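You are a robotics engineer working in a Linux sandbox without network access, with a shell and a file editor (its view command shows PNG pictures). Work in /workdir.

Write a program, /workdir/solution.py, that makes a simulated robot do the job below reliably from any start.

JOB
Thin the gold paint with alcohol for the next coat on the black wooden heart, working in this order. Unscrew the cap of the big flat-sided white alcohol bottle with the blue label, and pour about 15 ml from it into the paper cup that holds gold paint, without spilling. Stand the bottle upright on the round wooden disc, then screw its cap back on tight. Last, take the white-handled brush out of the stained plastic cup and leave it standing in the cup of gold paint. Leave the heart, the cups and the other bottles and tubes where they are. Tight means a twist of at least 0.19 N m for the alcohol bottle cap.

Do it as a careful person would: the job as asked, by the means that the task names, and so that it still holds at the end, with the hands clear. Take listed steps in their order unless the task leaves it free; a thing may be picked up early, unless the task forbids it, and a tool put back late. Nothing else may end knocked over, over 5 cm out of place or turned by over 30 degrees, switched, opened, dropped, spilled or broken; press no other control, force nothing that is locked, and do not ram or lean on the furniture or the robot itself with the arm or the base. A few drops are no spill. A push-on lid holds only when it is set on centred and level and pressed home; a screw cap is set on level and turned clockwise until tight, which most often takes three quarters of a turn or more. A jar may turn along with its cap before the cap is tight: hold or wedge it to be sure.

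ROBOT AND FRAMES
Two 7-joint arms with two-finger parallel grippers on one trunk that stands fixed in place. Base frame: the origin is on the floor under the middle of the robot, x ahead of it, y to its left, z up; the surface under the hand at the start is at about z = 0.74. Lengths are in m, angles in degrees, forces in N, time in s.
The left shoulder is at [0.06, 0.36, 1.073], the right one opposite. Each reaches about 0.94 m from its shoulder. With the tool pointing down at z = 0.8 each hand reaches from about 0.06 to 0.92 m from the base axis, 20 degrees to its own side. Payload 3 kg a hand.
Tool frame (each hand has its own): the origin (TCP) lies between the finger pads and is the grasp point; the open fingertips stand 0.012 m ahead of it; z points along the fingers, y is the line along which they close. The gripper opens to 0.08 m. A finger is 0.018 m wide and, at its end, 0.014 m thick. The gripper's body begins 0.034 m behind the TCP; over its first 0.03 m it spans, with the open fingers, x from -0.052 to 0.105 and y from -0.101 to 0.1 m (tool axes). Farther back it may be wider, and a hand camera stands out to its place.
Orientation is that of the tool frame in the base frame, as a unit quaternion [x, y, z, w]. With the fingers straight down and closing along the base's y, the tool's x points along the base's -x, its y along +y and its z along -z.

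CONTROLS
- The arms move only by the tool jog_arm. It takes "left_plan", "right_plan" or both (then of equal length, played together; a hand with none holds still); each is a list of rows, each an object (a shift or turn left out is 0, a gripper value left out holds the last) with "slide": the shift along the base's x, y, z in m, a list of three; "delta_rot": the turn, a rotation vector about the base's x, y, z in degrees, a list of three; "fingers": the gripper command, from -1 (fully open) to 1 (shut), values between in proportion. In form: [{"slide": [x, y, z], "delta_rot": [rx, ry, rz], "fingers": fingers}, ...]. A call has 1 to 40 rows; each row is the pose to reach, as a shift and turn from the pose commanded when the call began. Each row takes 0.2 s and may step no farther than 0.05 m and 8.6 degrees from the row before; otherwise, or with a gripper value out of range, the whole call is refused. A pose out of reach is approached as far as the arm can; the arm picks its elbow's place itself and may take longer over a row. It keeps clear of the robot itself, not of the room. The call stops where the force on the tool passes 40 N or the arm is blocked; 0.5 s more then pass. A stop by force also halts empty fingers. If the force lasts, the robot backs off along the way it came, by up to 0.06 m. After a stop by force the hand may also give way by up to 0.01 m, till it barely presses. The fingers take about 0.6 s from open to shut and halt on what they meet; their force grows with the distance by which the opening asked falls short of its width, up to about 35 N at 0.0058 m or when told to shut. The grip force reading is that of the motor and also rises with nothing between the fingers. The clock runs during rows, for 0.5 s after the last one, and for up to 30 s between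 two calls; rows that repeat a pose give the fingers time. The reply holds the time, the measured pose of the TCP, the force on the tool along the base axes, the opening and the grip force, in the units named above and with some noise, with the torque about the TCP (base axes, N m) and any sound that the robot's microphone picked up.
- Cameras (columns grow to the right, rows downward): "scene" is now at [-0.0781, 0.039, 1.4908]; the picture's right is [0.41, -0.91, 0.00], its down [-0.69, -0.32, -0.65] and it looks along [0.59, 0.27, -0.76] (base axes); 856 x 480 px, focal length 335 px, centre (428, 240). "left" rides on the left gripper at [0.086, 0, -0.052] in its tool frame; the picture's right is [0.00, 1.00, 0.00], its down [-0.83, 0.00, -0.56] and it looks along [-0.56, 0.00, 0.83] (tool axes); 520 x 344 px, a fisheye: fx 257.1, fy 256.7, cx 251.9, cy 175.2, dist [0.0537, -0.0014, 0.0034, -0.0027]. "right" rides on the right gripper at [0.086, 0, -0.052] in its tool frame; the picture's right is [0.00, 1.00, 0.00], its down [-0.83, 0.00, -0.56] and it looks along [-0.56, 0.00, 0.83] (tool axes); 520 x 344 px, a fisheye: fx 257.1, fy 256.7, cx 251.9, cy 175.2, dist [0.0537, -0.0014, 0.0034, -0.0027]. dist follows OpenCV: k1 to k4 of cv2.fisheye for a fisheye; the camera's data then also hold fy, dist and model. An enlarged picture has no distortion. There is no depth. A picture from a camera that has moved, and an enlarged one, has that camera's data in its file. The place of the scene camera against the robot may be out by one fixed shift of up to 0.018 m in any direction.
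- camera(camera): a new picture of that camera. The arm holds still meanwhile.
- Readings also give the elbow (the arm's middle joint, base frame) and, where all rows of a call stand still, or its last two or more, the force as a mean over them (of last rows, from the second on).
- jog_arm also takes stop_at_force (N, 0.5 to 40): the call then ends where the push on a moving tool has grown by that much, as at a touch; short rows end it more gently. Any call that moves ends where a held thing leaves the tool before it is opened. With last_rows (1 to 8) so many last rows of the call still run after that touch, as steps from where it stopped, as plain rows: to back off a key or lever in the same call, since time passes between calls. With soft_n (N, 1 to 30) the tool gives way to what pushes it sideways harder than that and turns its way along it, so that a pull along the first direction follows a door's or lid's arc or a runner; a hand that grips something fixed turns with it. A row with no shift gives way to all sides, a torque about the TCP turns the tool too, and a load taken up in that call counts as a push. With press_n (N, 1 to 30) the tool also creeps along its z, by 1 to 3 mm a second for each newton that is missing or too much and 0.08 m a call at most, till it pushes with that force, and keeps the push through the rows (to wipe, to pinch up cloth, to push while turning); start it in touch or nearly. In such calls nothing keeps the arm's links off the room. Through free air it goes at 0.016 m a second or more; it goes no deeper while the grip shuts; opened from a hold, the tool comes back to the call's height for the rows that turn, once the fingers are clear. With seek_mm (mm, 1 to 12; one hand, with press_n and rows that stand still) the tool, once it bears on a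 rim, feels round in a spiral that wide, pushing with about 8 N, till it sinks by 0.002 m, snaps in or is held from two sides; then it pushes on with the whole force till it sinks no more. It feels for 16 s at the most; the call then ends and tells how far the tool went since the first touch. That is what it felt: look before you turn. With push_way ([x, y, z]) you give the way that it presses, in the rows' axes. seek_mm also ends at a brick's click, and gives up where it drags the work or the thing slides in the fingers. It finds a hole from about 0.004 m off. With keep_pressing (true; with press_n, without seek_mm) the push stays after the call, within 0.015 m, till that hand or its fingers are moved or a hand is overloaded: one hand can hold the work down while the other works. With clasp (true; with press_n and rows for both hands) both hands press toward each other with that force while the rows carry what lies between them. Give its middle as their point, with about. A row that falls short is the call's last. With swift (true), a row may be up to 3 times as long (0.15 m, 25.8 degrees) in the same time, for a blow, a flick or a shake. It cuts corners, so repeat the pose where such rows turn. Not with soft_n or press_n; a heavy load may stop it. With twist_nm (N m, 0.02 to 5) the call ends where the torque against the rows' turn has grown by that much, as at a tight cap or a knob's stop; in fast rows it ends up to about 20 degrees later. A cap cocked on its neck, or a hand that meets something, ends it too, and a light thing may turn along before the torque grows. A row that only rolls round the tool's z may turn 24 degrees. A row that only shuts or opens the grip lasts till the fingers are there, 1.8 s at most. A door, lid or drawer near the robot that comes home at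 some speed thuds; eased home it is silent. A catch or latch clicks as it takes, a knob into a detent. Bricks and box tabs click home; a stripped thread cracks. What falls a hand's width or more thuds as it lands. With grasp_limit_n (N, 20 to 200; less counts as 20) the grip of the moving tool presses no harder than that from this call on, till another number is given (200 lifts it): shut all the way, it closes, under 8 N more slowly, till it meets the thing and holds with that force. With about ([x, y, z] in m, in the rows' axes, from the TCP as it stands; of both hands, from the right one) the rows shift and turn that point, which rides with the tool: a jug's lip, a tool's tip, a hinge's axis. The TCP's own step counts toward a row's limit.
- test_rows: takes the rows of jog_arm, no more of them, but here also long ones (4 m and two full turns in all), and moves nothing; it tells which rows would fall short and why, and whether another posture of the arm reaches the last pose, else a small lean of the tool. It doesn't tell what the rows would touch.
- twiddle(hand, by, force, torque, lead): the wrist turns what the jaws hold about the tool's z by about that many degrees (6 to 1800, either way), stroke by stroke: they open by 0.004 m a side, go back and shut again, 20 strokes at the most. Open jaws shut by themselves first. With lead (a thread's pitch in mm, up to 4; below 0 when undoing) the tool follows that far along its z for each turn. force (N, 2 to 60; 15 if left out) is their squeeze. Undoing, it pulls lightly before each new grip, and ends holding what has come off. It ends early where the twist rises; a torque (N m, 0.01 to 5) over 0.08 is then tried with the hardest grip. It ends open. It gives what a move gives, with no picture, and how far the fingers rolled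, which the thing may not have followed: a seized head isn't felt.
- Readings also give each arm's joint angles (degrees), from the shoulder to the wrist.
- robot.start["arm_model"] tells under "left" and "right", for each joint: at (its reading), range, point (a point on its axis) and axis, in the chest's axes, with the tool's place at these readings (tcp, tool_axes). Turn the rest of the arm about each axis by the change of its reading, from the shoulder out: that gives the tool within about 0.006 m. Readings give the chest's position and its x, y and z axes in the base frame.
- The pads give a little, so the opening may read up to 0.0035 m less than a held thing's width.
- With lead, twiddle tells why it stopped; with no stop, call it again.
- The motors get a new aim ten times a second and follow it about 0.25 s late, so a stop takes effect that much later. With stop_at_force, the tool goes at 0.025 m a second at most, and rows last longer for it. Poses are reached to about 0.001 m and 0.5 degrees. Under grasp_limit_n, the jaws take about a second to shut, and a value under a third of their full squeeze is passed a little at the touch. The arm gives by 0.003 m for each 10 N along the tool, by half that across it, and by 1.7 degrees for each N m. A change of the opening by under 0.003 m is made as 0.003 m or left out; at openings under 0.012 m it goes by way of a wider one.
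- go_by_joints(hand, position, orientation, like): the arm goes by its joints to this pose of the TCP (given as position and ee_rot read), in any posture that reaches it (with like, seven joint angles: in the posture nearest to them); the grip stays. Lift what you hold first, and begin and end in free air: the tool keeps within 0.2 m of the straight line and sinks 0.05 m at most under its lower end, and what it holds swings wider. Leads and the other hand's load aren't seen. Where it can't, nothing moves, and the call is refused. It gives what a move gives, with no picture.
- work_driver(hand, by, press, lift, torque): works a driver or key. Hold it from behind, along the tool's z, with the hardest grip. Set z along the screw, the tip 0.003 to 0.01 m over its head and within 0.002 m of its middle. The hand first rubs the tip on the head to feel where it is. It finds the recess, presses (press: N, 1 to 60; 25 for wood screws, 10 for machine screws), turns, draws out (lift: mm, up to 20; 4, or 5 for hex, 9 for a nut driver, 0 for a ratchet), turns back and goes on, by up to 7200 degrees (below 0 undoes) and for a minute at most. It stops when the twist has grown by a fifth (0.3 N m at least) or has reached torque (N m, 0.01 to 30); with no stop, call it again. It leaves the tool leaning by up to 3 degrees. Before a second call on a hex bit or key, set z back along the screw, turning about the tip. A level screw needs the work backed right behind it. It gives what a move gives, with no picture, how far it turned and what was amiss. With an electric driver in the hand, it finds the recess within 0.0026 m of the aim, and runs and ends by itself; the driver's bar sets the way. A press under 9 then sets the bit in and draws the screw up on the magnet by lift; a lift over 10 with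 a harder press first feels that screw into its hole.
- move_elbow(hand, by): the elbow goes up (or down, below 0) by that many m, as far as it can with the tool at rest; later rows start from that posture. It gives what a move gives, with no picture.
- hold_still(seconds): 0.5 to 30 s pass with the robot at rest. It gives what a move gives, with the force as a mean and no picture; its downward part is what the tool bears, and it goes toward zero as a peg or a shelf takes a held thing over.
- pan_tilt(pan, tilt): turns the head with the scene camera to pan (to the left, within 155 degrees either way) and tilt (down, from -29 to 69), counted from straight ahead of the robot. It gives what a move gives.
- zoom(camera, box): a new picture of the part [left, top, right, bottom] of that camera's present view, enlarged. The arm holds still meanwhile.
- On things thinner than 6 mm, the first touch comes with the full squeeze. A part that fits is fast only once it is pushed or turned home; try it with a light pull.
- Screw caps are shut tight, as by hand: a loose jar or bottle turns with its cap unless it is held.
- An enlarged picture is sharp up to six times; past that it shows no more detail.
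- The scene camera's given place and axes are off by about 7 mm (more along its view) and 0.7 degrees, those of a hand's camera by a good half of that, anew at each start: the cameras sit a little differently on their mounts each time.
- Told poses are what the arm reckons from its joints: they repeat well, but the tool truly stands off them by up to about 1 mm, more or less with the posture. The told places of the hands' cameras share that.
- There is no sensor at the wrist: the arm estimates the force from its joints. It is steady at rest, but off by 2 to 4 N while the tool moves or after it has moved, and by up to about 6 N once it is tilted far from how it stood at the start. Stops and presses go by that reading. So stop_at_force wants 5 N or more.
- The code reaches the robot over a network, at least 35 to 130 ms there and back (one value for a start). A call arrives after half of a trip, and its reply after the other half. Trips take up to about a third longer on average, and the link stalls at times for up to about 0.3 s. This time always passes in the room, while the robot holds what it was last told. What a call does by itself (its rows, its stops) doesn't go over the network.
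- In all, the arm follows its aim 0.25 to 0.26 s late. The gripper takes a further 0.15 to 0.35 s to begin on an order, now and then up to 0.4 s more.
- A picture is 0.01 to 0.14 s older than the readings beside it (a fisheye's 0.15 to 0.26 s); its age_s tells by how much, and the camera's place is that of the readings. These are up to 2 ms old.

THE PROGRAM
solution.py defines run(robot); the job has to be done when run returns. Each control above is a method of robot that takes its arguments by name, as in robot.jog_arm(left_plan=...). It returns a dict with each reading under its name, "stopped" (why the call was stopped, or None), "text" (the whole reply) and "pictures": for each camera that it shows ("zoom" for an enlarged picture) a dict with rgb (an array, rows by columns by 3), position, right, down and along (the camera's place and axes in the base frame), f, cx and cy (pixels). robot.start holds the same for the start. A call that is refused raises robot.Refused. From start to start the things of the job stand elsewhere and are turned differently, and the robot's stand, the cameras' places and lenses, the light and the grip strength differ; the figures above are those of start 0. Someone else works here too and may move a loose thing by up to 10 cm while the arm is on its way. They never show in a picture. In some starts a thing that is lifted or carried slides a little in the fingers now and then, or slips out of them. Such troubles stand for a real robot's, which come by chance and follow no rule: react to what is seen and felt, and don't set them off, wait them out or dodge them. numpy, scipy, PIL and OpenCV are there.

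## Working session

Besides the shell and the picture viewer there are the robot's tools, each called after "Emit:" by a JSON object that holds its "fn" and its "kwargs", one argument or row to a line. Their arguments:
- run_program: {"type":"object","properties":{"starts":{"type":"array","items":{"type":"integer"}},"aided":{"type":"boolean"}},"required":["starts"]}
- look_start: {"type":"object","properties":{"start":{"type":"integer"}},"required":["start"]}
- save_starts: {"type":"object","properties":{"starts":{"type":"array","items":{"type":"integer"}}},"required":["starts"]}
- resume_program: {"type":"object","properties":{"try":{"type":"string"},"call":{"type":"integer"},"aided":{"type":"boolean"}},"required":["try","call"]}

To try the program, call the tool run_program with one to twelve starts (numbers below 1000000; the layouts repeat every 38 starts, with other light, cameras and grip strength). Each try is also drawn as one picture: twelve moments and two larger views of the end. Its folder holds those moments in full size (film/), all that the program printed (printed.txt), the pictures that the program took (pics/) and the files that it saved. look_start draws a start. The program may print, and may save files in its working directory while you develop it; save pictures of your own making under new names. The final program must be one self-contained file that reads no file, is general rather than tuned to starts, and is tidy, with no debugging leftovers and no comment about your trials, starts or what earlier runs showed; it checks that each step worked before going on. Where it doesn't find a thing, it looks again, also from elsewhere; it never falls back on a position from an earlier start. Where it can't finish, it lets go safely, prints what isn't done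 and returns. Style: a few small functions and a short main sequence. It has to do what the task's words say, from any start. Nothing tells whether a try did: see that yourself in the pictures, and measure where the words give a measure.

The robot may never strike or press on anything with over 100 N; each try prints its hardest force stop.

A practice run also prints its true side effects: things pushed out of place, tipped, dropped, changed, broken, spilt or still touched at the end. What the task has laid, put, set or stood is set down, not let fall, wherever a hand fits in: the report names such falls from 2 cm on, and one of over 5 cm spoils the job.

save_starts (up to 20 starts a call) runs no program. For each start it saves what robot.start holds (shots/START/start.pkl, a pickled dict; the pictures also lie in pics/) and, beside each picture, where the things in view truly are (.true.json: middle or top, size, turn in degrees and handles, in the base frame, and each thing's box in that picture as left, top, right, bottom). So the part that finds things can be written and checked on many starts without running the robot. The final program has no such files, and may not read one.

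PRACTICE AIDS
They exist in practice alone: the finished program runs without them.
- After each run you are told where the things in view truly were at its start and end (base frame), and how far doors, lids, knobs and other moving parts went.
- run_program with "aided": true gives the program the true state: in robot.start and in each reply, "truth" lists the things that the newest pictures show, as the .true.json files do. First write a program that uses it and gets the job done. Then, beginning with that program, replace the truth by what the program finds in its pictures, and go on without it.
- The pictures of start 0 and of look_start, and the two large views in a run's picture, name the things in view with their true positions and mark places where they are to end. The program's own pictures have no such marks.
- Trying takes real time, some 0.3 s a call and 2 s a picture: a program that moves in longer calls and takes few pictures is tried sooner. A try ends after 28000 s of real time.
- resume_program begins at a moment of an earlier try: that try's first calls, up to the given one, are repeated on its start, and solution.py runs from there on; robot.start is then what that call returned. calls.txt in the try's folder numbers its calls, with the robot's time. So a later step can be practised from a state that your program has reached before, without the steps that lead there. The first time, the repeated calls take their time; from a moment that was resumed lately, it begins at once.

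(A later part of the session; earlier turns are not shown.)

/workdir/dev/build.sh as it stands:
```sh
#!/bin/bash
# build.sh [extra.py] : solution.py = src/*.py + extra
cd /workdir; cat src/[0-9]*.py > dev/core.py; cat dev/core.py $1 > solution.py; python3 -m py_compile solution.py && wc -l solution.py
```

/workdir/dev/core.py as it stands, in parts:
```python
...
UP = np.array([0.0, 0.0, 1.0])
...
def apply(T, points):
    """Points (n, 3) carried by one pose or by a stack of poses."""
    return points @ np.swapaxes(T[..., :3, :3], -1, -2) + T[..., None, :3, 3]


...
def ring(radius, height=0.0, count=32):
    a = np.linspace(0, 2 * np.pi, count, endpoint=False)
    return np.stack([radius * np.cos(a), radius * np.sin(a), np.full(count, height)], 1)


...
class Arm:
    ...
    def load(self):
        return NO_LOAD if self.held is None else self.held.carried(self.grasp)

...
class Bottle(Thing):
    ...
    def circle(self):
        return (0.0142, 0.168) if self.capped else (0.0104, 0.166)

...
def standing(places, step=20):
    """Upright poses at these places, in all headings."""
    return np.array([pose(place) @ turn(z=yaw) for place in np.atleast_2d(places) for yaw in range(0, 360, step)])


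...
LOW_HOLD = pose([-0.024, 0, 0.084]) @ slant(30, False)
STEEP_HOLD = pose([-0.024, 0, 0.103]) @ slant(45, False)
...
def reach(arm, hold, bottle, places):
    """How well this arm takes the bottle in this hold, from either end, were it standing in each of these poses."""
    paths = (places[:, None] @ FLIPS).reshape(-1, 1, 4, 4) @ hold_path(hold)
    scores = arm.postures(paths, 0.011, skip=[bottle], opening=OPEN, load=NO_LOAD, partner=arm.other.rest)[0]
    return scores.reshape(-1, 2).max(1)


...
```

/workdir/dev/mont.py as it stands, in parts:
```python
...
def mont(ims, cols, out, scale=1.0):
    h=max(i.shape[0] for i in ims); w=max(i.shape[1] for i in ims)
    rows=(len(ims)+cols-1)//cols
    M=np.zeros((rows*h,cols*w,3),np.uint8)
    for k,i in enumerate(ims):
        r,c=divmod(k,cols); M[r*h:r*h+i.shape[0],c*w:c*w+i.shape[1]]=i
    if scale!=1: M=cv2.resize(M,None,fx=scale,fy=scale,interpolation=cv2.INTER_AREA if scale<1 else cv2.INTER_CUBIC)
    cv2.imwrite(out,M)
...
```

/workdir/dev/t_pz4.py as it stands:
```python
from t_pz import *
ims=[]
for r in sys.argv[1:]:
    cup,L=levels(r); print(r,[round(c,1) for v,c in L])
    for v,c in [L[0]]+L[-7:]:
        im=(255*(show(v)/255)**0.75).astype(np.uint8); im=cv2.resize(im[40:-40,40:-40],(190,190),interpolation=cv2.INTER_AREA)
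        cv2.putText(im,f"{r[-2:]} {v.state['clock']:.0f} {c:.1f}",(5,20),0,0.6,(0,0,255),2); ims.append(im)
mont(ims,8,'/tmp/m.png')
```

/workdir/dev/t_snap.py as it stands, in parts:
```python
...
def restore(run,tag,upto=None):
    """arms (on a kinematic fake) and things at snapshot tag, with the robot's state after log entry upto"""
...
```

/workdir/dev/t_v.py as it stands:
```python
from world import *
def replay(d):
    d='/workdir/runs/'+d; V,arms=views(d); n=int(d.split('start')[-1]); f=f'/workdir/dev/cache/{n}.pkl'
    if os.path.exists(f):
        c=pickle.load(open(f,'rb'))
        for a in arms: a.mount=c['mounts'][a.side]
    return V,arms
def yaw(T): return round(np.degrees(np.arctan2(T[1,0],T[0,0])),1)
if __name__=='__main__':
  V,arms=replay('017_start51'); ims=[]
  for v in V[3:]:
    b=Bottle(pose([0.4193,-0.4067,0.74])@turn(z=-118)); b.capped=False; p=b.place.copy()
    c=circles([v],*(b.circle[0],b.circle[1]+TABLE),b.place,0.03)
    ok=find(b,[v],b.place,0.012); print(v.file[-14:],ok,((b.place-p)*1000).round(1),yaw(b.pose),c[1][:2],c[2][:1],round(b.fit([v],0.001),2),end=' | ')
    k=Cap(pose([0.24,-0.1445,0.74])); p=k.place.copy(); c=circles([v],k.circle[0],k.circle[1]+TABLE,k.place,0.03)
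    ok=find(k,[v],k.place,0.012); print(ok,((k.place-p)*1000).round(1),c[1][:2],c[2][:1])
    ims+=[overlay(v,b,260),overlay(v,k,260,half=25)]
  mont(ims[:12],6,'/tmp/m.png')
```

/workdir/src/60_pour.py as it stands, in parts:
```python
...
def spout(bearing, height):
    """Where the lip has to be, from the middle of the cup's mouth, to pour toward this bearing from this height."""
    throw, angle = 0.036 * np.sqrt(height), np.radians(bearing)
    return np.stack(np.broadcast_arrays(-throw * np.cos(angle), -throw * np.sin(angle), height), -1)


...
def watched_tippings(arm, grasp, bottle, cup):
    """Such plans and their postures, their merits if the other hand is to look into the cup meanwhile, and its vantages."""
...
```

Emit:
{"fn": "run_program", "kwargs": {
  "starts": [60,75,40,42,44,112],
  "aided": true
}}

```text
start 60: the program ran to its end; ended at 1095 s after 685 calls; force stops 0; side effects: none; picture: runs/034_start60/film.png
truly, at the start (base frame, m): alcohol bottle middle [0.966, -0.392, 0.823], turned 119.0 degrees; gold paint cup middle [0.686, -0.406, 0.768], turned -166.0 degrees; round blank middle [0.319, -0.363, 0.743], turned 177.0 degrees; art brush middle [0.822, -0.267, 0.814], turned 179.0 degrees; tote lid middle [0.525, 0.245, 0.886], turned -90.0 degrees; gold paint flip lid middle [0.532, -0.554, 0.836], turned to -0.0 degrees (shut 0.0, open 150.0); pearl paint flip lid middle [0.557, -0.498, 0.836], turned to -0.0 degrees (shut 0.0, open 150.0); gold paint cap middle [0.532, -0.554, 0.824], turned -1.0 degrees; pearl paint cap middle [0.557, -0.498, 0.824], turned -5.0 degrees; red paint tube middle [0.623, -0.24, 0.83], turned 173.0 degrees; texture paste tube middle [0.68, -0.211, 0.837], turned 169.0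 degrees; gold paint bottle middle [0.532, -0.554, 0.784], turned -1.0 degrees; pearl paint bottle middle [0.557, -0.498, 0.784], turned -5.0 degrees; red stir stick middle [0.577, -0.354, 0.791], turned -20.0 degrees; tube cap middle [0.623, -0.24, 0.751], turned 173.0 degrees; red paint cup middle [0.585, -0.339, 0.768], turned -6.0 degrees
truly, at the end (base frame, m): alcohol bottle middle [0.32, -0.363, 0.829], turned -29.0 degrees; gold paint cup middle [0.686, -0.406, 0.768], turned -166.0 degrees; round blank middle [0.318, -0.363, 0.743], turned 177.0 degrees; art brush middle [0.711, -0.393, 0.812], turned -177.0 degrees; alcohol bottle cap middle [0.32, -0.363, 0.908], turned -123.0 degrees; tote lid middle [0.525, 0.245, 0.886], turned -90.0 degrees; gold paint flip lid middle [0.532, -0.554, 0.836], turned to -0.0 degrees (shut 0.0, open 150.0); gold paint cap middle [0.532, -0.554, 0.824], turned -1.0 degrees
truly, parts that move: gold paint flip lid turns from 0 (shut) to 150 (open) degrees: -0 at the start, -0 to -0 on the way, -0 at the end; pearl paint flip lid turns from 0 (shut) to 150 (open) degrees: -0 at the start, -0 to -0 on the way, -0 at the end; box lid turns from 0 (shut) to 170 (open) degrees: -0 at the start, -0 to -0 on the way, -0 at the end
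[1 t=246]   REFUSED go_by_joints it found no way there; nothing moved
[2 t=508] dose right [60.  0.] 83.1:-1.2/0.0 84.6:4.5/3.7 84.7:8.7/7.9 85.2:12.2/11.9 85.2:15.3/15.0 paint 11.8 h 0.03 [3 t=786] [4 t=850] pecks 1 off(tool) [0.4 0.  0.1] z 4.1 screwed 440 two [5 t=1038] The job is done.

start 75: the program ran to its end; ended at 865 s after 503 calls; force stops 1, the hardest at 40 N; side effects: none; picture: runs/034_start75/film.png
truly, at the start (base frame, m): alcohol bottle middle [0.348, -0.221, 0.823], turned -130.0 degrees; gold paint cup middle [0.527, -0.216, 0.768], turned 17.0 degrees; round blank middle [0.956, -0.221, 0.743], turned 50.0 degrees; art brush middle [0.528, -0.383, 0.814], turned -1.0 degrees; alcohol bottle cap middle [0.348, -0.221, 0.902], turned -130.0 degrees; stained cup middle [0.528, -0.357, 0.771], turned 159.0 degrees; texture paste tube middle [0.67, -0.439, 0.837], turned -11.0 degrees; silver stir stick middle [0.618, -0.353, 0.791], turned -93.0 degrees; painted heart middle [0.603, 0.007, 0.795], turned 90.0 degrees; portion cup middle [0.545, -0.088, 0.766], turned -28.0 degrees; portion cup middle [0.536, 0.072, 0.766], turned -37.0 degrees; silver paint cup middle [0.636, -0.355, 0.768], turned 166.0 degrees; tube cap middle [0.67, -0.439, 0.754], turned -11.0 degrees; red paint tube middle [0.727, -0.41, 0.83], turned -7.0 degrees; portion cup middle [0.656, -0.079, 0.766], turned -19.0 degrees; tote lid middle [0.42, -0.895, 0.886], turned 90.0 degrees
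truly, at the end (base frame, m): alcohol bottle middle [0.964, -0.22, 0.829], turned -178.0 degrees; gold paint cup middle [0.528, -0.216, 0.768], turned 18.0 degrees; round blank middle [0.965, -0.22, 0.743], turned 46.0 degrees; art brush middle [0.543, -0.191, 0.812], turned 96.0 degrees; medium pump middle [0.41, 0.5, 0.935], slid to -0.0 (shut 0.0, open 0.013); alcohol sprayer trigger middle [0.385, 0.344, 0.92], turned to -0.0 degrees (shut 0.0, open 20.0); alcohol sprayer middle [0.385, 0.375, 0.852], turned 90.0 degrees; medium bottle middle [0.395, 0.5, 0.822], turned 90.0 degrees
truly, parts that move: alcohol sprayer trigger turns from 0 (shut) to 20 (open) degrees: -0 at the start, -0 to -0 on the way, -0 at the end; medium pump slides from 0 (shut) to 13 (open) mm: -0 at the start, -0 to -0 on the way, -0 at the end; pearl paint flip lid turns from 0 (shut) to 150 (open) degrees: -0 at the start, -0 to -0 on the way, -0 at the end; gold paint flip lid turns from 0 (shut) to 150 (open) degrees: -0 at the start, -0 to -0 on the way, -0 at the end; box lid turns from 0 (shut) to 170 (open) degrees: -0 at the start, -0 to -0 on the way, -0 at the end; heat tool switch turns from 9 (shut) to -9 (open) degrees: 9 at the start, 9 to 9 on the way, 9 at the end
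[1 t=11] [2 t=258] dose right [60. 35.] 77.5:-2.5/0.0 78.5:-2.5/0.0 79.5:-2.5/0.0 80.6:3.2/3.0 81.0:6.1/6.0 81.5:10.5/10.1 81.9:13.9/13.9 80.9:14.3/14.7 paint 12.1 h 0.03 [3 t=474] [4 t=521] pecks 1 off(tool) [0.1 0.4 0.1] z 5.2   stopped: jog_arm stopped in row 16 (right hand): the force on the tool passed its limit at 40 N (the readings are from after the stop); the commanded pose is now the m
screwed 441 one [5 t=783] The job is done.

start 40: the program ran to its end; ended at 1207 s after 705 calls; force stops 0; side effects: none; picture: runs/034_start40/film.png
truly, at the start (base frame, m): alcohol bottle middle [0.931, 0.199, 0.823], turned 1.0 degrees; gold paint cup middle [0.436, 0.094, 0.768], turned -33.0 degrees; round blank middle [0.402, -0.007, 0.743], turned -4.0 degrees; art brush middle [0.822, 0.233, 0.814], turned 179.0 degrees; red paint tube middle [0.624, 0.26, 0.83], turned 173.0 degrees; gold paint flip lid middle [0.532, -0.054, 0.836], turned to -0.0 degrees (shut 0.0, open 150.0); texture paste tube middle [0.68, 0.289, 0.837], turned 169.0 degrees; gold paint cap middle [0.532, -0.054, 0.824], turned -1.0 degrees; pearl paint flip lid middle [0.557, 0.002, 0.836], turned to -0.0 degrees (shut 0.0, open 150.0); red stir stick middle [0.577, 0.146, 0.791], turned -20.0 degrees; pearl paint cap middle [0.557, 0.002, 0.824], turned -5.0 degrees; tube cap middle [0.624, 0.26, 0.751], turned 173.0 degrees; red paint cup middle [0.586, 0.161, 0.768], turned -6.0 degrees; gold paint bottle middle [0.532, -0.054, 0.784], turned -1.0 degrees; tube cap middle [0.68, 0.289, 0.754], turned 169.0 degrees; pearl paint bottle middle [0.557, 0.002, 0.784], turned -5.0 degrees
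truly, at the end (base frame, m): alcohol bottle middle [0.403, -0.005, 0.829], turned -90.0 degrees; gold paint cup middle [0.442, 0.093, 0.768], turned -32.0 degrees; round blank middle [0.402, -0.008, 0.743], turned -3.0 degrees; art brush middle [0.471, 0.093, 0.812], turned 98.0 degrees; tote lid middle [0.525, 0.745, 0.886], turned -90.0 degrees
truly, parts that move: gold paint flip lid turns from 0 (shut) to 150 (open) degrees: -0 at the start, -0 to -0 on the way, -0 at the end; pearl paint flip lid turns from 0 (shut) to 150 (open) degrees: -0 at the start, -0 to -0 on the way, -0 at the end; alcohol sprayer trigger turns from 0 (shut) to 20 (open) degrees: -0 at the start, -0 to -0 on the way, -0 at the end; medium pump slides from 0 (shut) to 13 (open) mm: -0 at the start, -0 to -0 on the way, -0 at the end; heat tool switch turns from 9 (shut) to -9 (open) degrees: 9 at the start, 9 to 9 on the way, 9 at the end; box lid turns from 0 (shut) to 170 (open) degrees: -0 at the start, -0 to -0 on the way, -0 at the end
[1 t=233]   stopped: jog_arm stopped in row 4 (left hand): the held thing left the tool; the commanded pose is now the measured one
< open_bottle fetch lift t=275> Trouble: the left hand is stopped as it lifts.
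  stopped: jog_arm stopped in row 1 (left hand): the held thing left the tool; the commanded pose is now the measured one
  REFUSED go_by_joints it found no way there; nothing moved
  REFUSED go_by_joints it found no way there; nothing moved
  stopped: go_by_joints stopped (left hand): the held thing left the tool; the commanded pose is now the measured one
< open_bottle lay_down put_away travel head_for follow t=554> Trouble: the left arm was stopped on its way: stopped (left hand): the held thing left the tool; the commanded pose is now the measured one.
[2 t=580] dose right [100.   0.] 72.9:-0.9/0.0 75.0:-1.2/0.0 76.9:-2.8/0.0 slid alcoh 9 t=720 err 3>1 tilt 0; 76.1:-2.5/0.0 77.8:-2.5/0.0 78.8:-2.5/0.0 79.9:-2.5/0.0 81.0:-2.5/0.0 82.1:-2.5/0.0 83.0:-2.8/0.0 83.9:-2.5/0.0 84.9:-2.2/0.0 86.0:1.3/0.3 slid alcoh 7 t=828 err 2>1 tilt 1; 85.4:2.8/2.4 86.1:5.8/5.2 86.6:10.1/9.4 87.0:12.9/12.9 86.6:14.6/14.8 paint 11.8 h 0.031 [3 t=887] slid alcoh 15 t=906 err 11>1 tilt -0; [4 t=943] pecks 1 off(tool) [-0.2 -0.4  0. ] z 5.9 screwed 443 two [5 t=1134] The job is done.

start 42: the program ran to its end; ended at 1134 s after 663 calls; force stops 0; side effects: none; picture: runs/034_start42/film.png
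truly, at the start (base frame, m): alcohol bottle middle [0.915, -0.087, 0.823], turned -150.0 degrees; gold paint cup middle [0.486, 0.043, 0.768], turned 60.0 degrees; round blank middle [0.377, -0.312, 0.743], turned -53.0 degrees; art brush middle [0.822, 0.033, 0.814], turned 179.0 degrees; texture paste tube middle [0.68, 0.089, 0.837], turned 169.0 degrees; red paint tube middle [0.623, 0.06, 0.83], turned 173.0 degrees; tube cap middle [0.68, 0.089, 0.754], turned 169.0 degrees; silver stir stick middle [0.732, 0.004, 0.791], turned 87.0 degrees; tube cap middle [0.623, 0.06, 0.751], turned 173.0 degrees; gold paint flip lid middle [0.532, -0.254, 0.836], turned to -0.0 degrees (shut 0.0, open 150.0); silver paint cup middle [0.714, 0.005, 0.768], turned -14.0 degrees; gold paint cap middle [0.532, -0.254, 0.824], turned -1.0 degrees; pearl paint flip lid middle [0.557, -0.198, 0.836], turned to -0.0 degrees (shut 0.0, open 150.0); pearl paint cap middle [0.557, -0.198, 0.824], turned -5.0 degrees; red stir stick middle [0.577, -0.054, 0.791], turned -20.0 degrees; red paint cup middle [0.585, -0.039, 0.768], turned -6.0 degrees
truly, at the end (base frame, m): alcohol bottle middle [0.377, -0.314, 0.829], turned 134.0 degrees; gold paint cup middle [0.486, 0.042, 0.768], turned 63.0 degrees; round blank middle [0.378, -0.313, 0.743], turned -53.0 degrees; art brush middle [0.501, 0.016, 0.812], turned 162.0 degrees; tote lid middle [0.525, 0.545, 0.886], turned -90.0 degrees; alcohol bottle cap middle [0.377, -0.314, 0.908], turned -96.0 degrees
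truly, parts that move: gold paint flip lid turns from 0 (shut) to 150 (open) degrees: -0 at the start, -0 to -0 on the way, -0 at the end; pearl paint flip lid turns from 0 (shut) to 150 (open) degrees: -0 at the start, -0 to -0 on the way, -0 at the end; alcohol sprayer trigger turns from 0 (shut) to 20 (open) degrees: -0 at the start, -0 to -0 on the way, -0 at the end; medium pump slides from 0 (shut) to 13 (open) mm: -0 at the start, -0 to -0 on the way, -0 at the end
[1 t=265] [2 t=526] slid alcoh 17 t=584 err 15>2 tilt -1; dose right [10. 60.] slid alcoh 5 t=622 err 4>1 tilt 0; 74.7:-3.1/0.0 75.3:-2.8/0.0 76.4:-3.1/0.0 77.3:-2.5/0.0 78.3:-2.8/0.0 79.2:-3.1/0.0 80.1:-2.8/0.0 81.0:-3.1/0.0 81.8:-3.1/0.0 84.6:7.8/6.8 84.4:15.7/14.7 paint 12.1 h 0.03 [3 t=796] slid alcoh 17 t=820 err 11>1 tilt -0; [4 t=858] pecks 1 off(tool) [-0.   0.2 -0. ] z 4.3 screwed 445 two [5 t=1072] slid brush 19 t=1110 err 1>12 tilt 4; The job is done.

start 44: the program ran to its end; ended at 1249 s after 710 calls; force stops 0; side effects: none; picture: runs/034_start44/film.png
truly, at the start (base frame, m): alcohol bottle middle [0.935, 0.211, 0.823], turned 151.0 degrees; gold paint cup middle [0.485, 0.001, 0.768], turned -13.0 degrees; round blank middle [0.288, 0.115, 0.743], turned -127.0 degrees; art brush middle [0.822, 0.133, 0.814], turned 179.0 degrees; gold paint flip lid middle [0.532, -0.154, 0.836], turned to -0.0 degrees (shut 0.0, open 150.0); pearl paint flip lid middle [0.557, -0.098, 0.836], turned to -0.0 degrees (shut 0.0, open 150.0); gold paint cap middle [0.532, -0.154, 0.824], turned -1.0 degrees; pearl paint cap middle [0.557, -0.098, 0.824], turned -5.0 degrees; gold paint bottle middle [0.532, -0.154, 0.784], turned -1.0 degrees; pearl paint bottle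 middle [0.557, -0.098, 0.784], turned -5.0 degrees; red stir stick middle [0.577, 0.046, 0.791], turned -20.0 degrees; portion cup middle [0.694, -0.171, 0.766], turned 161.0 degrees; red paint cup middle [0.585, 0.061, 0.768], turned -6.0 degrees; red paint tube middle [0.623, 0.16, 0.83], turned 173.0 degrees; portion cup middle [0.691, -0.299, 0.766], turned 157.0 degrees; tote lid middle [0.525, 0.645, 0.886], turned -90.0 degrees
truly, at the end (base frame, m): alcohol bottle middle [0.289, 0.116, 0.829], turned 14.0 degrees; gold paint cup middle [0.485, 0.001, 0.768], turned -13.0 degrees; round blank middle [0.289, 0.115, 0.743], turned -128.0 degrees; art brush middle [0.46, -0.013, 0.812], turned 54.0 degrees; tote lid middle [0.525, 0.645, 0.886], turned -90.0 degrees
truly, parts that move: gold paint flip lid turns from 0 (shut) to 150 (open) degrees: -0 at the start, -0 to -0 on the way, -0 at the end; pearl paint flip lid turns from 0 (shut) to 150 (open) degrees: -0 at the start, -0 to -0 on the way, -0 at the end; alcohol sprayer trigger turns from 0 (shut) to 20 (open) degrees: -0 at the start, -0 to -0 on the way, -0 at the end; medium pump slides from 0 (shut) to 13 (open) mm: -0 at the start, -0 to -0 on the way, -0 at the end; box lid turns from 0 (shut) to 170 (open) degrees: -0 at the start, -0 to -0 on the way, -0 at the end
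[1 t=259]   REFUSED go_by_joints it found no way there; nothing moved
[2 t=521] slid alcoh 13 t=605 err 7>2 tilt -0; slid alcoh 9 t=632 err 7>1 tilt -1; dose left [260.   0.] slid alcoh 6 t=725 err 2>3 tilt -1; < pour dose dose check_hold t=731> Trouble: the bottle is sliding out of the fingers.
dose left [260.   0.] slid alcoh 8 t=842 err 6>1 tilt 0; slid alcoh 4 t=920 err 1>1 tilt -1; 82.4:7.9/6.9 81.7:12.4/11.4 82.1:18.6/17.6 paint 14.3 h 0.039 [3 t=958] [4 t=1021] pecks 1 off(tool) [-0.1  0.2 -0. ] z 4.0 screwed 448 two [5 t=1188] The job is done.

start 112: the program ran to its end; ended at 781 s after 485 calls; force stops 0; side effects: none; picture: runs/034_start112/film.png
truly, at the start (base frame, m): alcohol bottle middle [0.393, -0.381, 0.823], turned -42.0 degrees; gold paint cup middle [0.844, -0.378, 0.768], turned -97.0 degrees; round blank middle [0.945, -0.329, 0.743], turned 125.0 degrees; art brush middle [0.528, -0.383, 0.814], turned -1.0 degrees; alcohol bottle cap middle [0.393, -0.381, 0.902], turned -42.0 degrees; painted heart middle [0.603, 0.007, 0.795], turned 90.0 degrees; portion cup middle [0.536, 0.072, 0.766], turned -37.0 degrees; portion cup middle [0.545, -0.088, 0.766], turned -28.0 degrees; portion cup middle [0.656, -0.079, 0.766], turned -19.0 degrees; texture paste tube middle [0.67, -0.439, 0.837], turned -11.0 degrees; gold paint flip lid middle [0.818, -0.096, 0.836], turned to -0.0 degrees (shut 0.0, open 150.0); stained cup middle [0.528, -0.357, 0.771], turned 159.0 degrees; pearl paint flip lid middle [0.793, -0.152, 0.836], turned to -0.0 degrees (shut 0.0, open 150.0); gold paint cap middle [0.818, -0.096, 0.824], turned 180.0 degrees; pearl paint cap middle [0.793, -0.152, 0.824], turned 175.0 degrees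; silver stir stick middle [0.618, -0.353, 0.791], turned -93.0 degrees
truly, at the end (base frame, m): alcohol bottle middle [0.955, -0.327, 0.829], turned 176.0 degrees; gold paint cup middle [0.844, -0.378, 0.768], turned -97.0 degrees; round blank middle [0.952, -0.328, 0.743], turned 121.0 degrees; art brush middle [0.831, -0.352, 0.812], turned 21.0 degrees; alcohol sprayer middle [0.385, 0.375, 0.852], turned 90.0 degrees; medium bottle middle [0.395, 0.5, 0.822], turned 90.0 degrees
truly, parts that move: gold paint flip lid turns from 0 (shut) to 150 (open) degrees: -0 at the start, -0 to -0 on the way, -0 at the end; pearl paint flip lid turns from 0 (shut) to 150 (open) degrees: -0 at the start, -0 to -0 on the way, -0 at the end; heat tool switch turns from 9 (shut) to -9 (open) degrees: 9 at the start, 9 to 9 on the way, 9 at the end; box lid turns from 0 (shut) to 170 (open) degrees: -0 at the start, -0 to -0 on the way, -0 at the end; medium pump slides from 0 (shut) to 13 (open) mm: -0 at the start, -0 to -0 on the way, -0 at the end; alcohol sprayer trigger turns from 0 (shut) to 20 (open) degrees: -0 at the start, -0 to -0 on the way, -0 at the end
[1 t=9] [2 t=189] dose right [100. -35.] slid alcoh 4 t=274 err 1>4 tilt -0; 81.9:4.8/3.9 82.0:6.8/6.8 82.5:9.2/9.7 82.9:11.9/12.6 82.7:13.7/14.4 paint 12.7 h 0.134 [3 t=389] slid alcoh 8 t=412 err 2>1 tilt 1; [4 t=432] pecks 2 off(tool) [1.  0.1 0.7] z 4.4 screwed 441 one [5 t=706] slid brush 7 t=739 err 1>3 tilt -0; The job is done.
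```

```bash
cd /workdir; for n in 60 40 42 44; do cp runs/034_start$n/survey.pkl dev/cache/$n.pkl; done; cat > dev/t_str.py <<'E'
from t_v import *
import glob
ims=[]
for f in sorted(glob.glob('/workdir/runs/034*/streams.pkl')):
    for s in pickle.load(open(f,'rb'))[:2]:
        im=(255*(s['rgb'][...,::-1]/255)**0.7).astype(np.uint8).copy(); T=s['pose']
        def pr(P): l=(P-T[:3,3])@T[:3,:3]; return s['centre']+s['focal']*l[:,:2]/l[:,2:]
        top=s['cup'][:3,3]+UP*0.055; b=np.radians(s['plan'][0]); d=np.array([np.cos(b),np.sin(b),0]); rim=apply(s['bottle'],ring(0.0104,0.166,64)); lip=rim[rim[:,2].argmin()]
        h=lip[2]-top[2]
        for v,col in((0,(255,0,0)),(0.1,(0,255,0)),(0.2,(0,0,255))):
            t=np.linspace(0,np.sqrt(2*(h+0.02)/9.81),9)[:,None]
            for p in pr(lip+d*v*t-UP*4.905*t*t): cv2.circle(im,tuple(int(x) for x in p),2,col,-1)
        cv2.putText(im,f"{f.split('/')[-2][9:]} h{h:.3f} {s['plan'][:2]} cam{np.degrees(np.arctan2(*(T[:3,3]-top)[1::-1]))-s['plan'][0]:.0f}",(5,20),0,0.6,(0,0,255),2); ims.append(cv2.resize(im,(440,440)))
mont(ims[:12],4,'/tmp/m.png'); print(len(ims))
E
/tmp/py t_str.py
```

```text
10
```

View /tmp/m.png

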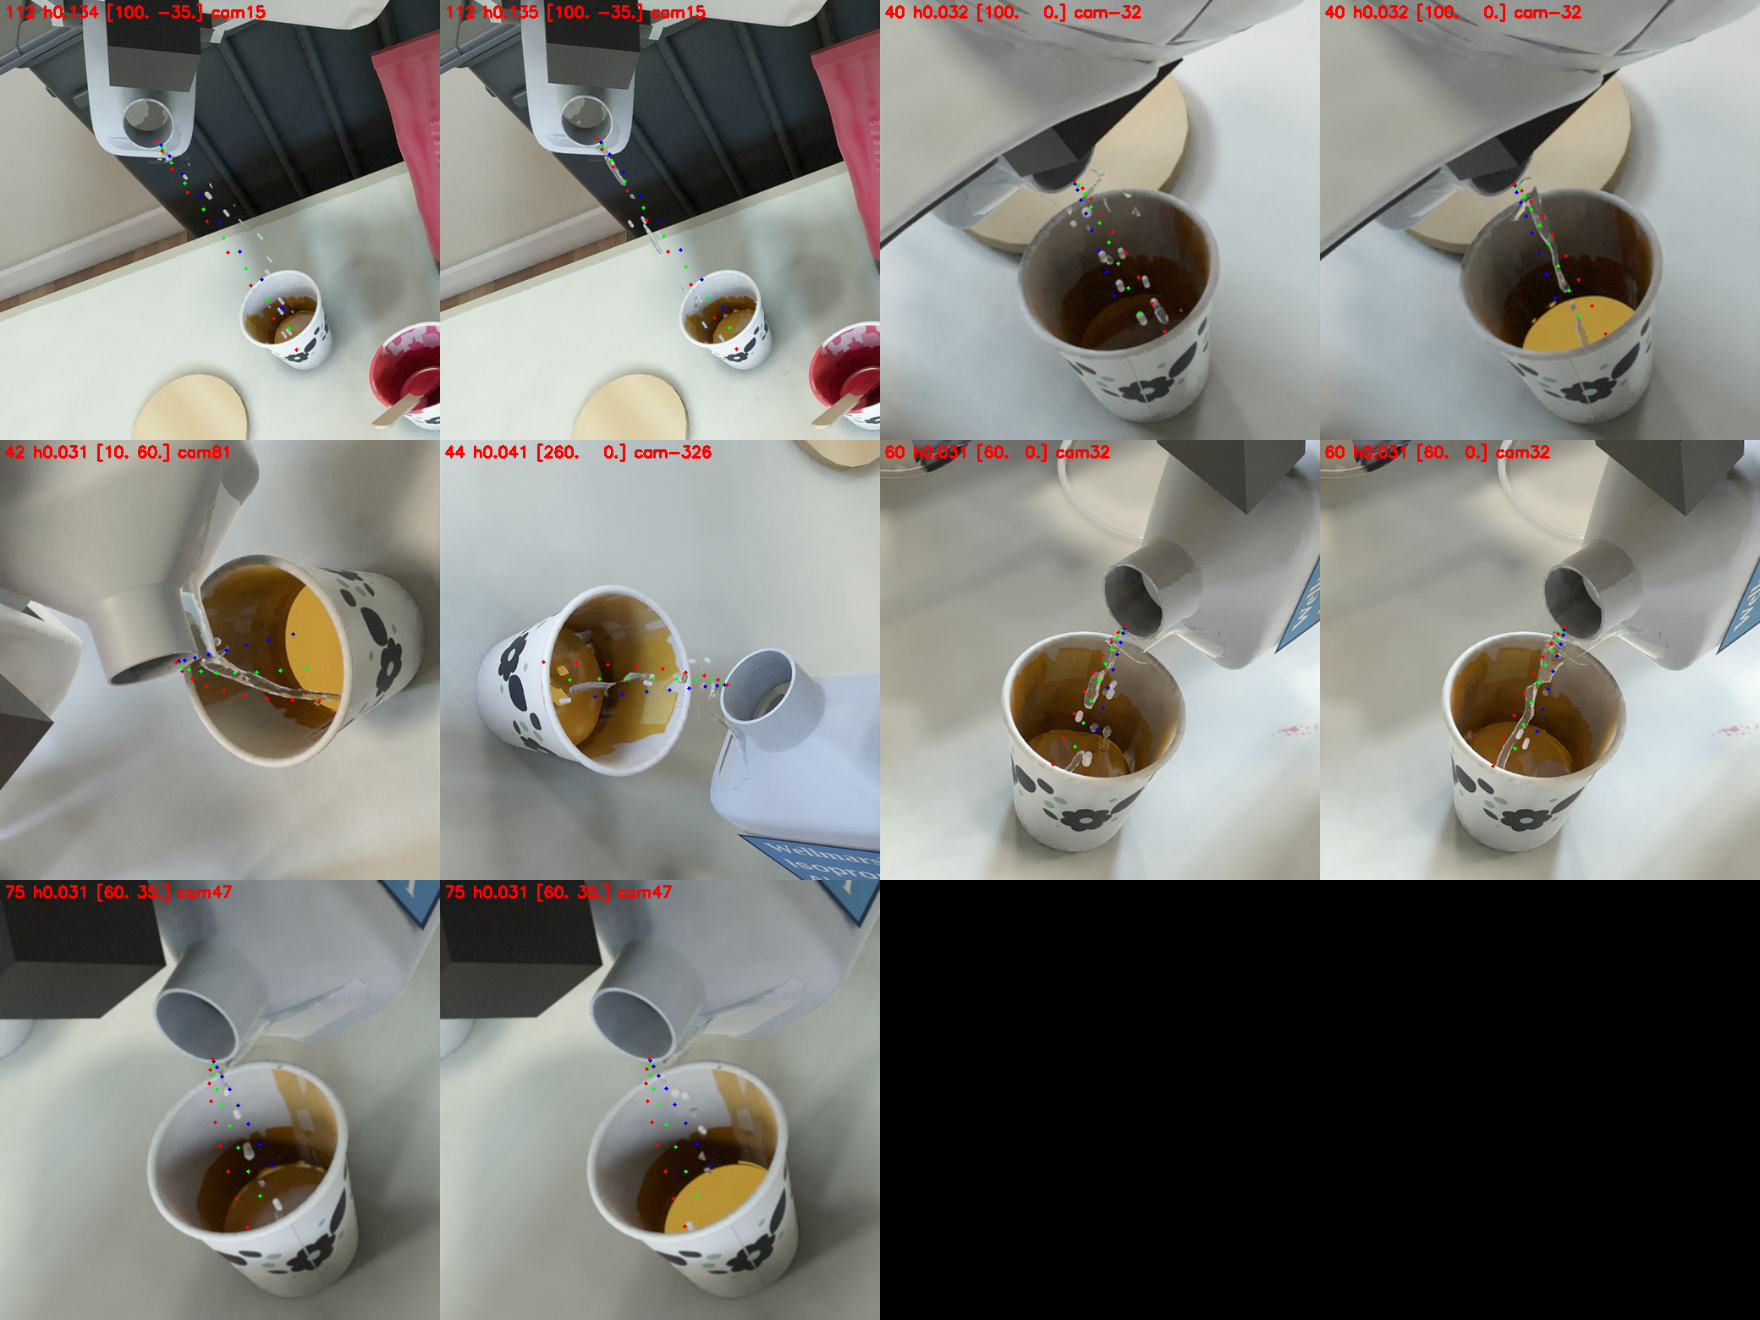

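```bash
cd /workdir; sed -i 's/throw, angle = 0.036/throw, angle = 0.047/' src/60_pour.py; dev/build.sh dev/x_run.py; cat > dev/t_hi2.py <<'E'
from t_snap import *
import time
run=sys.argv[1]
arms,things=restore(run,2); bottle,cap,cup,disc=things[:4]; room=arms[0].room
for k in range(3):
  arm=arms[0]
  for hold in (LOW_HOLD,STEEP_HOLD):
    t=time.time(); plans,ways,merits,v=watched_tippings(arm,np.linalg.inv(hold),bottle,cup); 
    print(arm.side,hold[2,3],round(reach(arm,hold,bottle,standing(disc.top,30)).max(),2),[(plans[i,0],plans[i,1],plans[i,11].round(3),merits[i].round(2),v[i][0].max().round(2)) for i in list(v)[:7]],len(v),round(time.time()-t),flush=True)
E
export OMP_NUM_THREADS=1; (/tmp/py t_hi2.py 034_start112 2>&1 | sed 's/np.float64//g' > /tmp/a.txt &) ; /tmp/py t_pz4.py 034_start42 034_start44 034_start40 034_start75 034_start60 | sed 's/np.float64//g'; sleep 60; cat /tmp/a.txt
```

```text
1883 solution.py
034_start42 [(12.1), (12.1), (12.1), (12.1), (9.0), (9.3), (9.0), (9.6), (9.3), (9.0), (9.3), (9.0), (9.0), (11.5), (19.9), (27.8)]
034_start44 [(13.0), (13.4), (13.4), (13.4), (13.4), (13.4), (14.3), (13.7), (13.7), (13.7), (13.7), (13.7), (13.7), (14.0), (22.2), (26.7), (32.9)]
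034_start40 [(11.8), (11.8), (11.8), (11.5), (10.9), (10.5), (9.0), (9.3), (9.3), (9.3), (9.3), (9.3), (9.3), (9.0), (9.3), (9.6), (13.0), (14.6), (17.5), (21.9), (24.6), (26.4)]
034_start75 [(12.4), (12.1), (12.1), (11.8), (12.1), (11.8), (9.6), (9.6), (9.6), (15.3), (18.2), (22.6), (26.0), (26.4)]
034_start60 [(11.8), (11.8), (11.8), (11.8), (12.1), (12.1), (11.8), (11.8), (11.8), (10.5), (16.2), (20.5), (23.9), (27.1)]
right 0.084 -inf [((80.0), (0.0), (0.066), (-0.97), (2.32)), ((70.0), (0.0), (0.066), (-1.05), (3.17)), ((280.0), (0.0), (0.07), (-inf), (-inf)), ((100.0), (-35.0), (0.09), (-1.57), (2.82)), ((280.0), (35.0), (0.074), (-inf), (-inf)), ((90.0), (-35.0), (0.114), (-2.28), (3.0)), ((290.0), (0.0), (0.078), (-inf), (-inf))] 8 6
right 0.103 0.59 [((260.0), (35.0), (0.094), (-inf), (-inf)), ((270.0), (35.0), (0.102), (-inf), (-inf)), ((240.0), (60.0), (0.094), (-inf), (-inf)), ((280.0), (35.0), (0.118), (-inf), (-inf)), ((250.0), (60.0), (0.106), (-inf), (-inf)), ((100.0), (-35.0), (0.13), (-2.55), (2.85)), ((70.0), (-35.0), (0.13), (-inf), (-inf))] 13 7
right 0.084 -inf [((260.0), (35.0), (0.034), (-inf), (-inf)), ((270.0), (35.0), (0.046), (-inf), (-inf)), ((80.0), (0.0), (0.066), (-0.98), (2.3)), ((70.0), (0.0), (0.066), (-1.04), (3.2)), ((280.0), (0.0), (0.07), (-inf), (-inf)), ((280.0), (35.0), (0.074), (-inf), (-inf)), ((100.0), (-35.0), (0.09), (-1.77), (3.83))] 9 6
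right 0.103 0.38 [((260.0), (35.0), (0.094), (-inf), (-inf)), ((270.0), (35.0), (0.102), (-inf), (-inf)), ((250.0), (60.0), (0.106), (-inf), (-inf)), ((280.0), (35.0), (0.118), (-inf), (-inf)), ((70.0), (-35.0), (0.13), (-2.77), (2.28)), ((90.0), (-35.0), (0.134), (-2.59), (2.98)), ((290.0), (35.0), (0.126), (-inf), (-inf))] 12 7
right 0.084 -inf [((260.0), (35.0), (0.034), (-inf), (-inf)), ((80.0), (0.0), (0.066), (-0.96), (2.36)), ((70.0), (0.0), (0.066), (-1.3), (2.33)), ((270.0), (35.0), (0.046), (-inf), (-inf)), ((280.0), (0.0), (0.07), (-inf), (-inf)), ((100.0), (-35.0), (0.09), (-1.57), (2.81)), ((280.0), (35.0), (0.074), (-inf), (-inf))] 9 6
right 0.103 -inf [((260.0), (35.0), (0.094), (-inf), (-inf)), ((270.0), (35.0), (0.102), (-inf), (-inf)), ((280.0), (35.0), (0.118), (-inf), (-inf)), ((250.0), (60.0), (0.106), (-inf), (-inf)), ((240.0), (60.0), (0.094), (-inf), (-inf)), ((70.0), (-35.0), (0.13), (-inf), (-inf)), ((100.0), (-35.0), (0.13), (-2.59), (2.97))] 13 7
```

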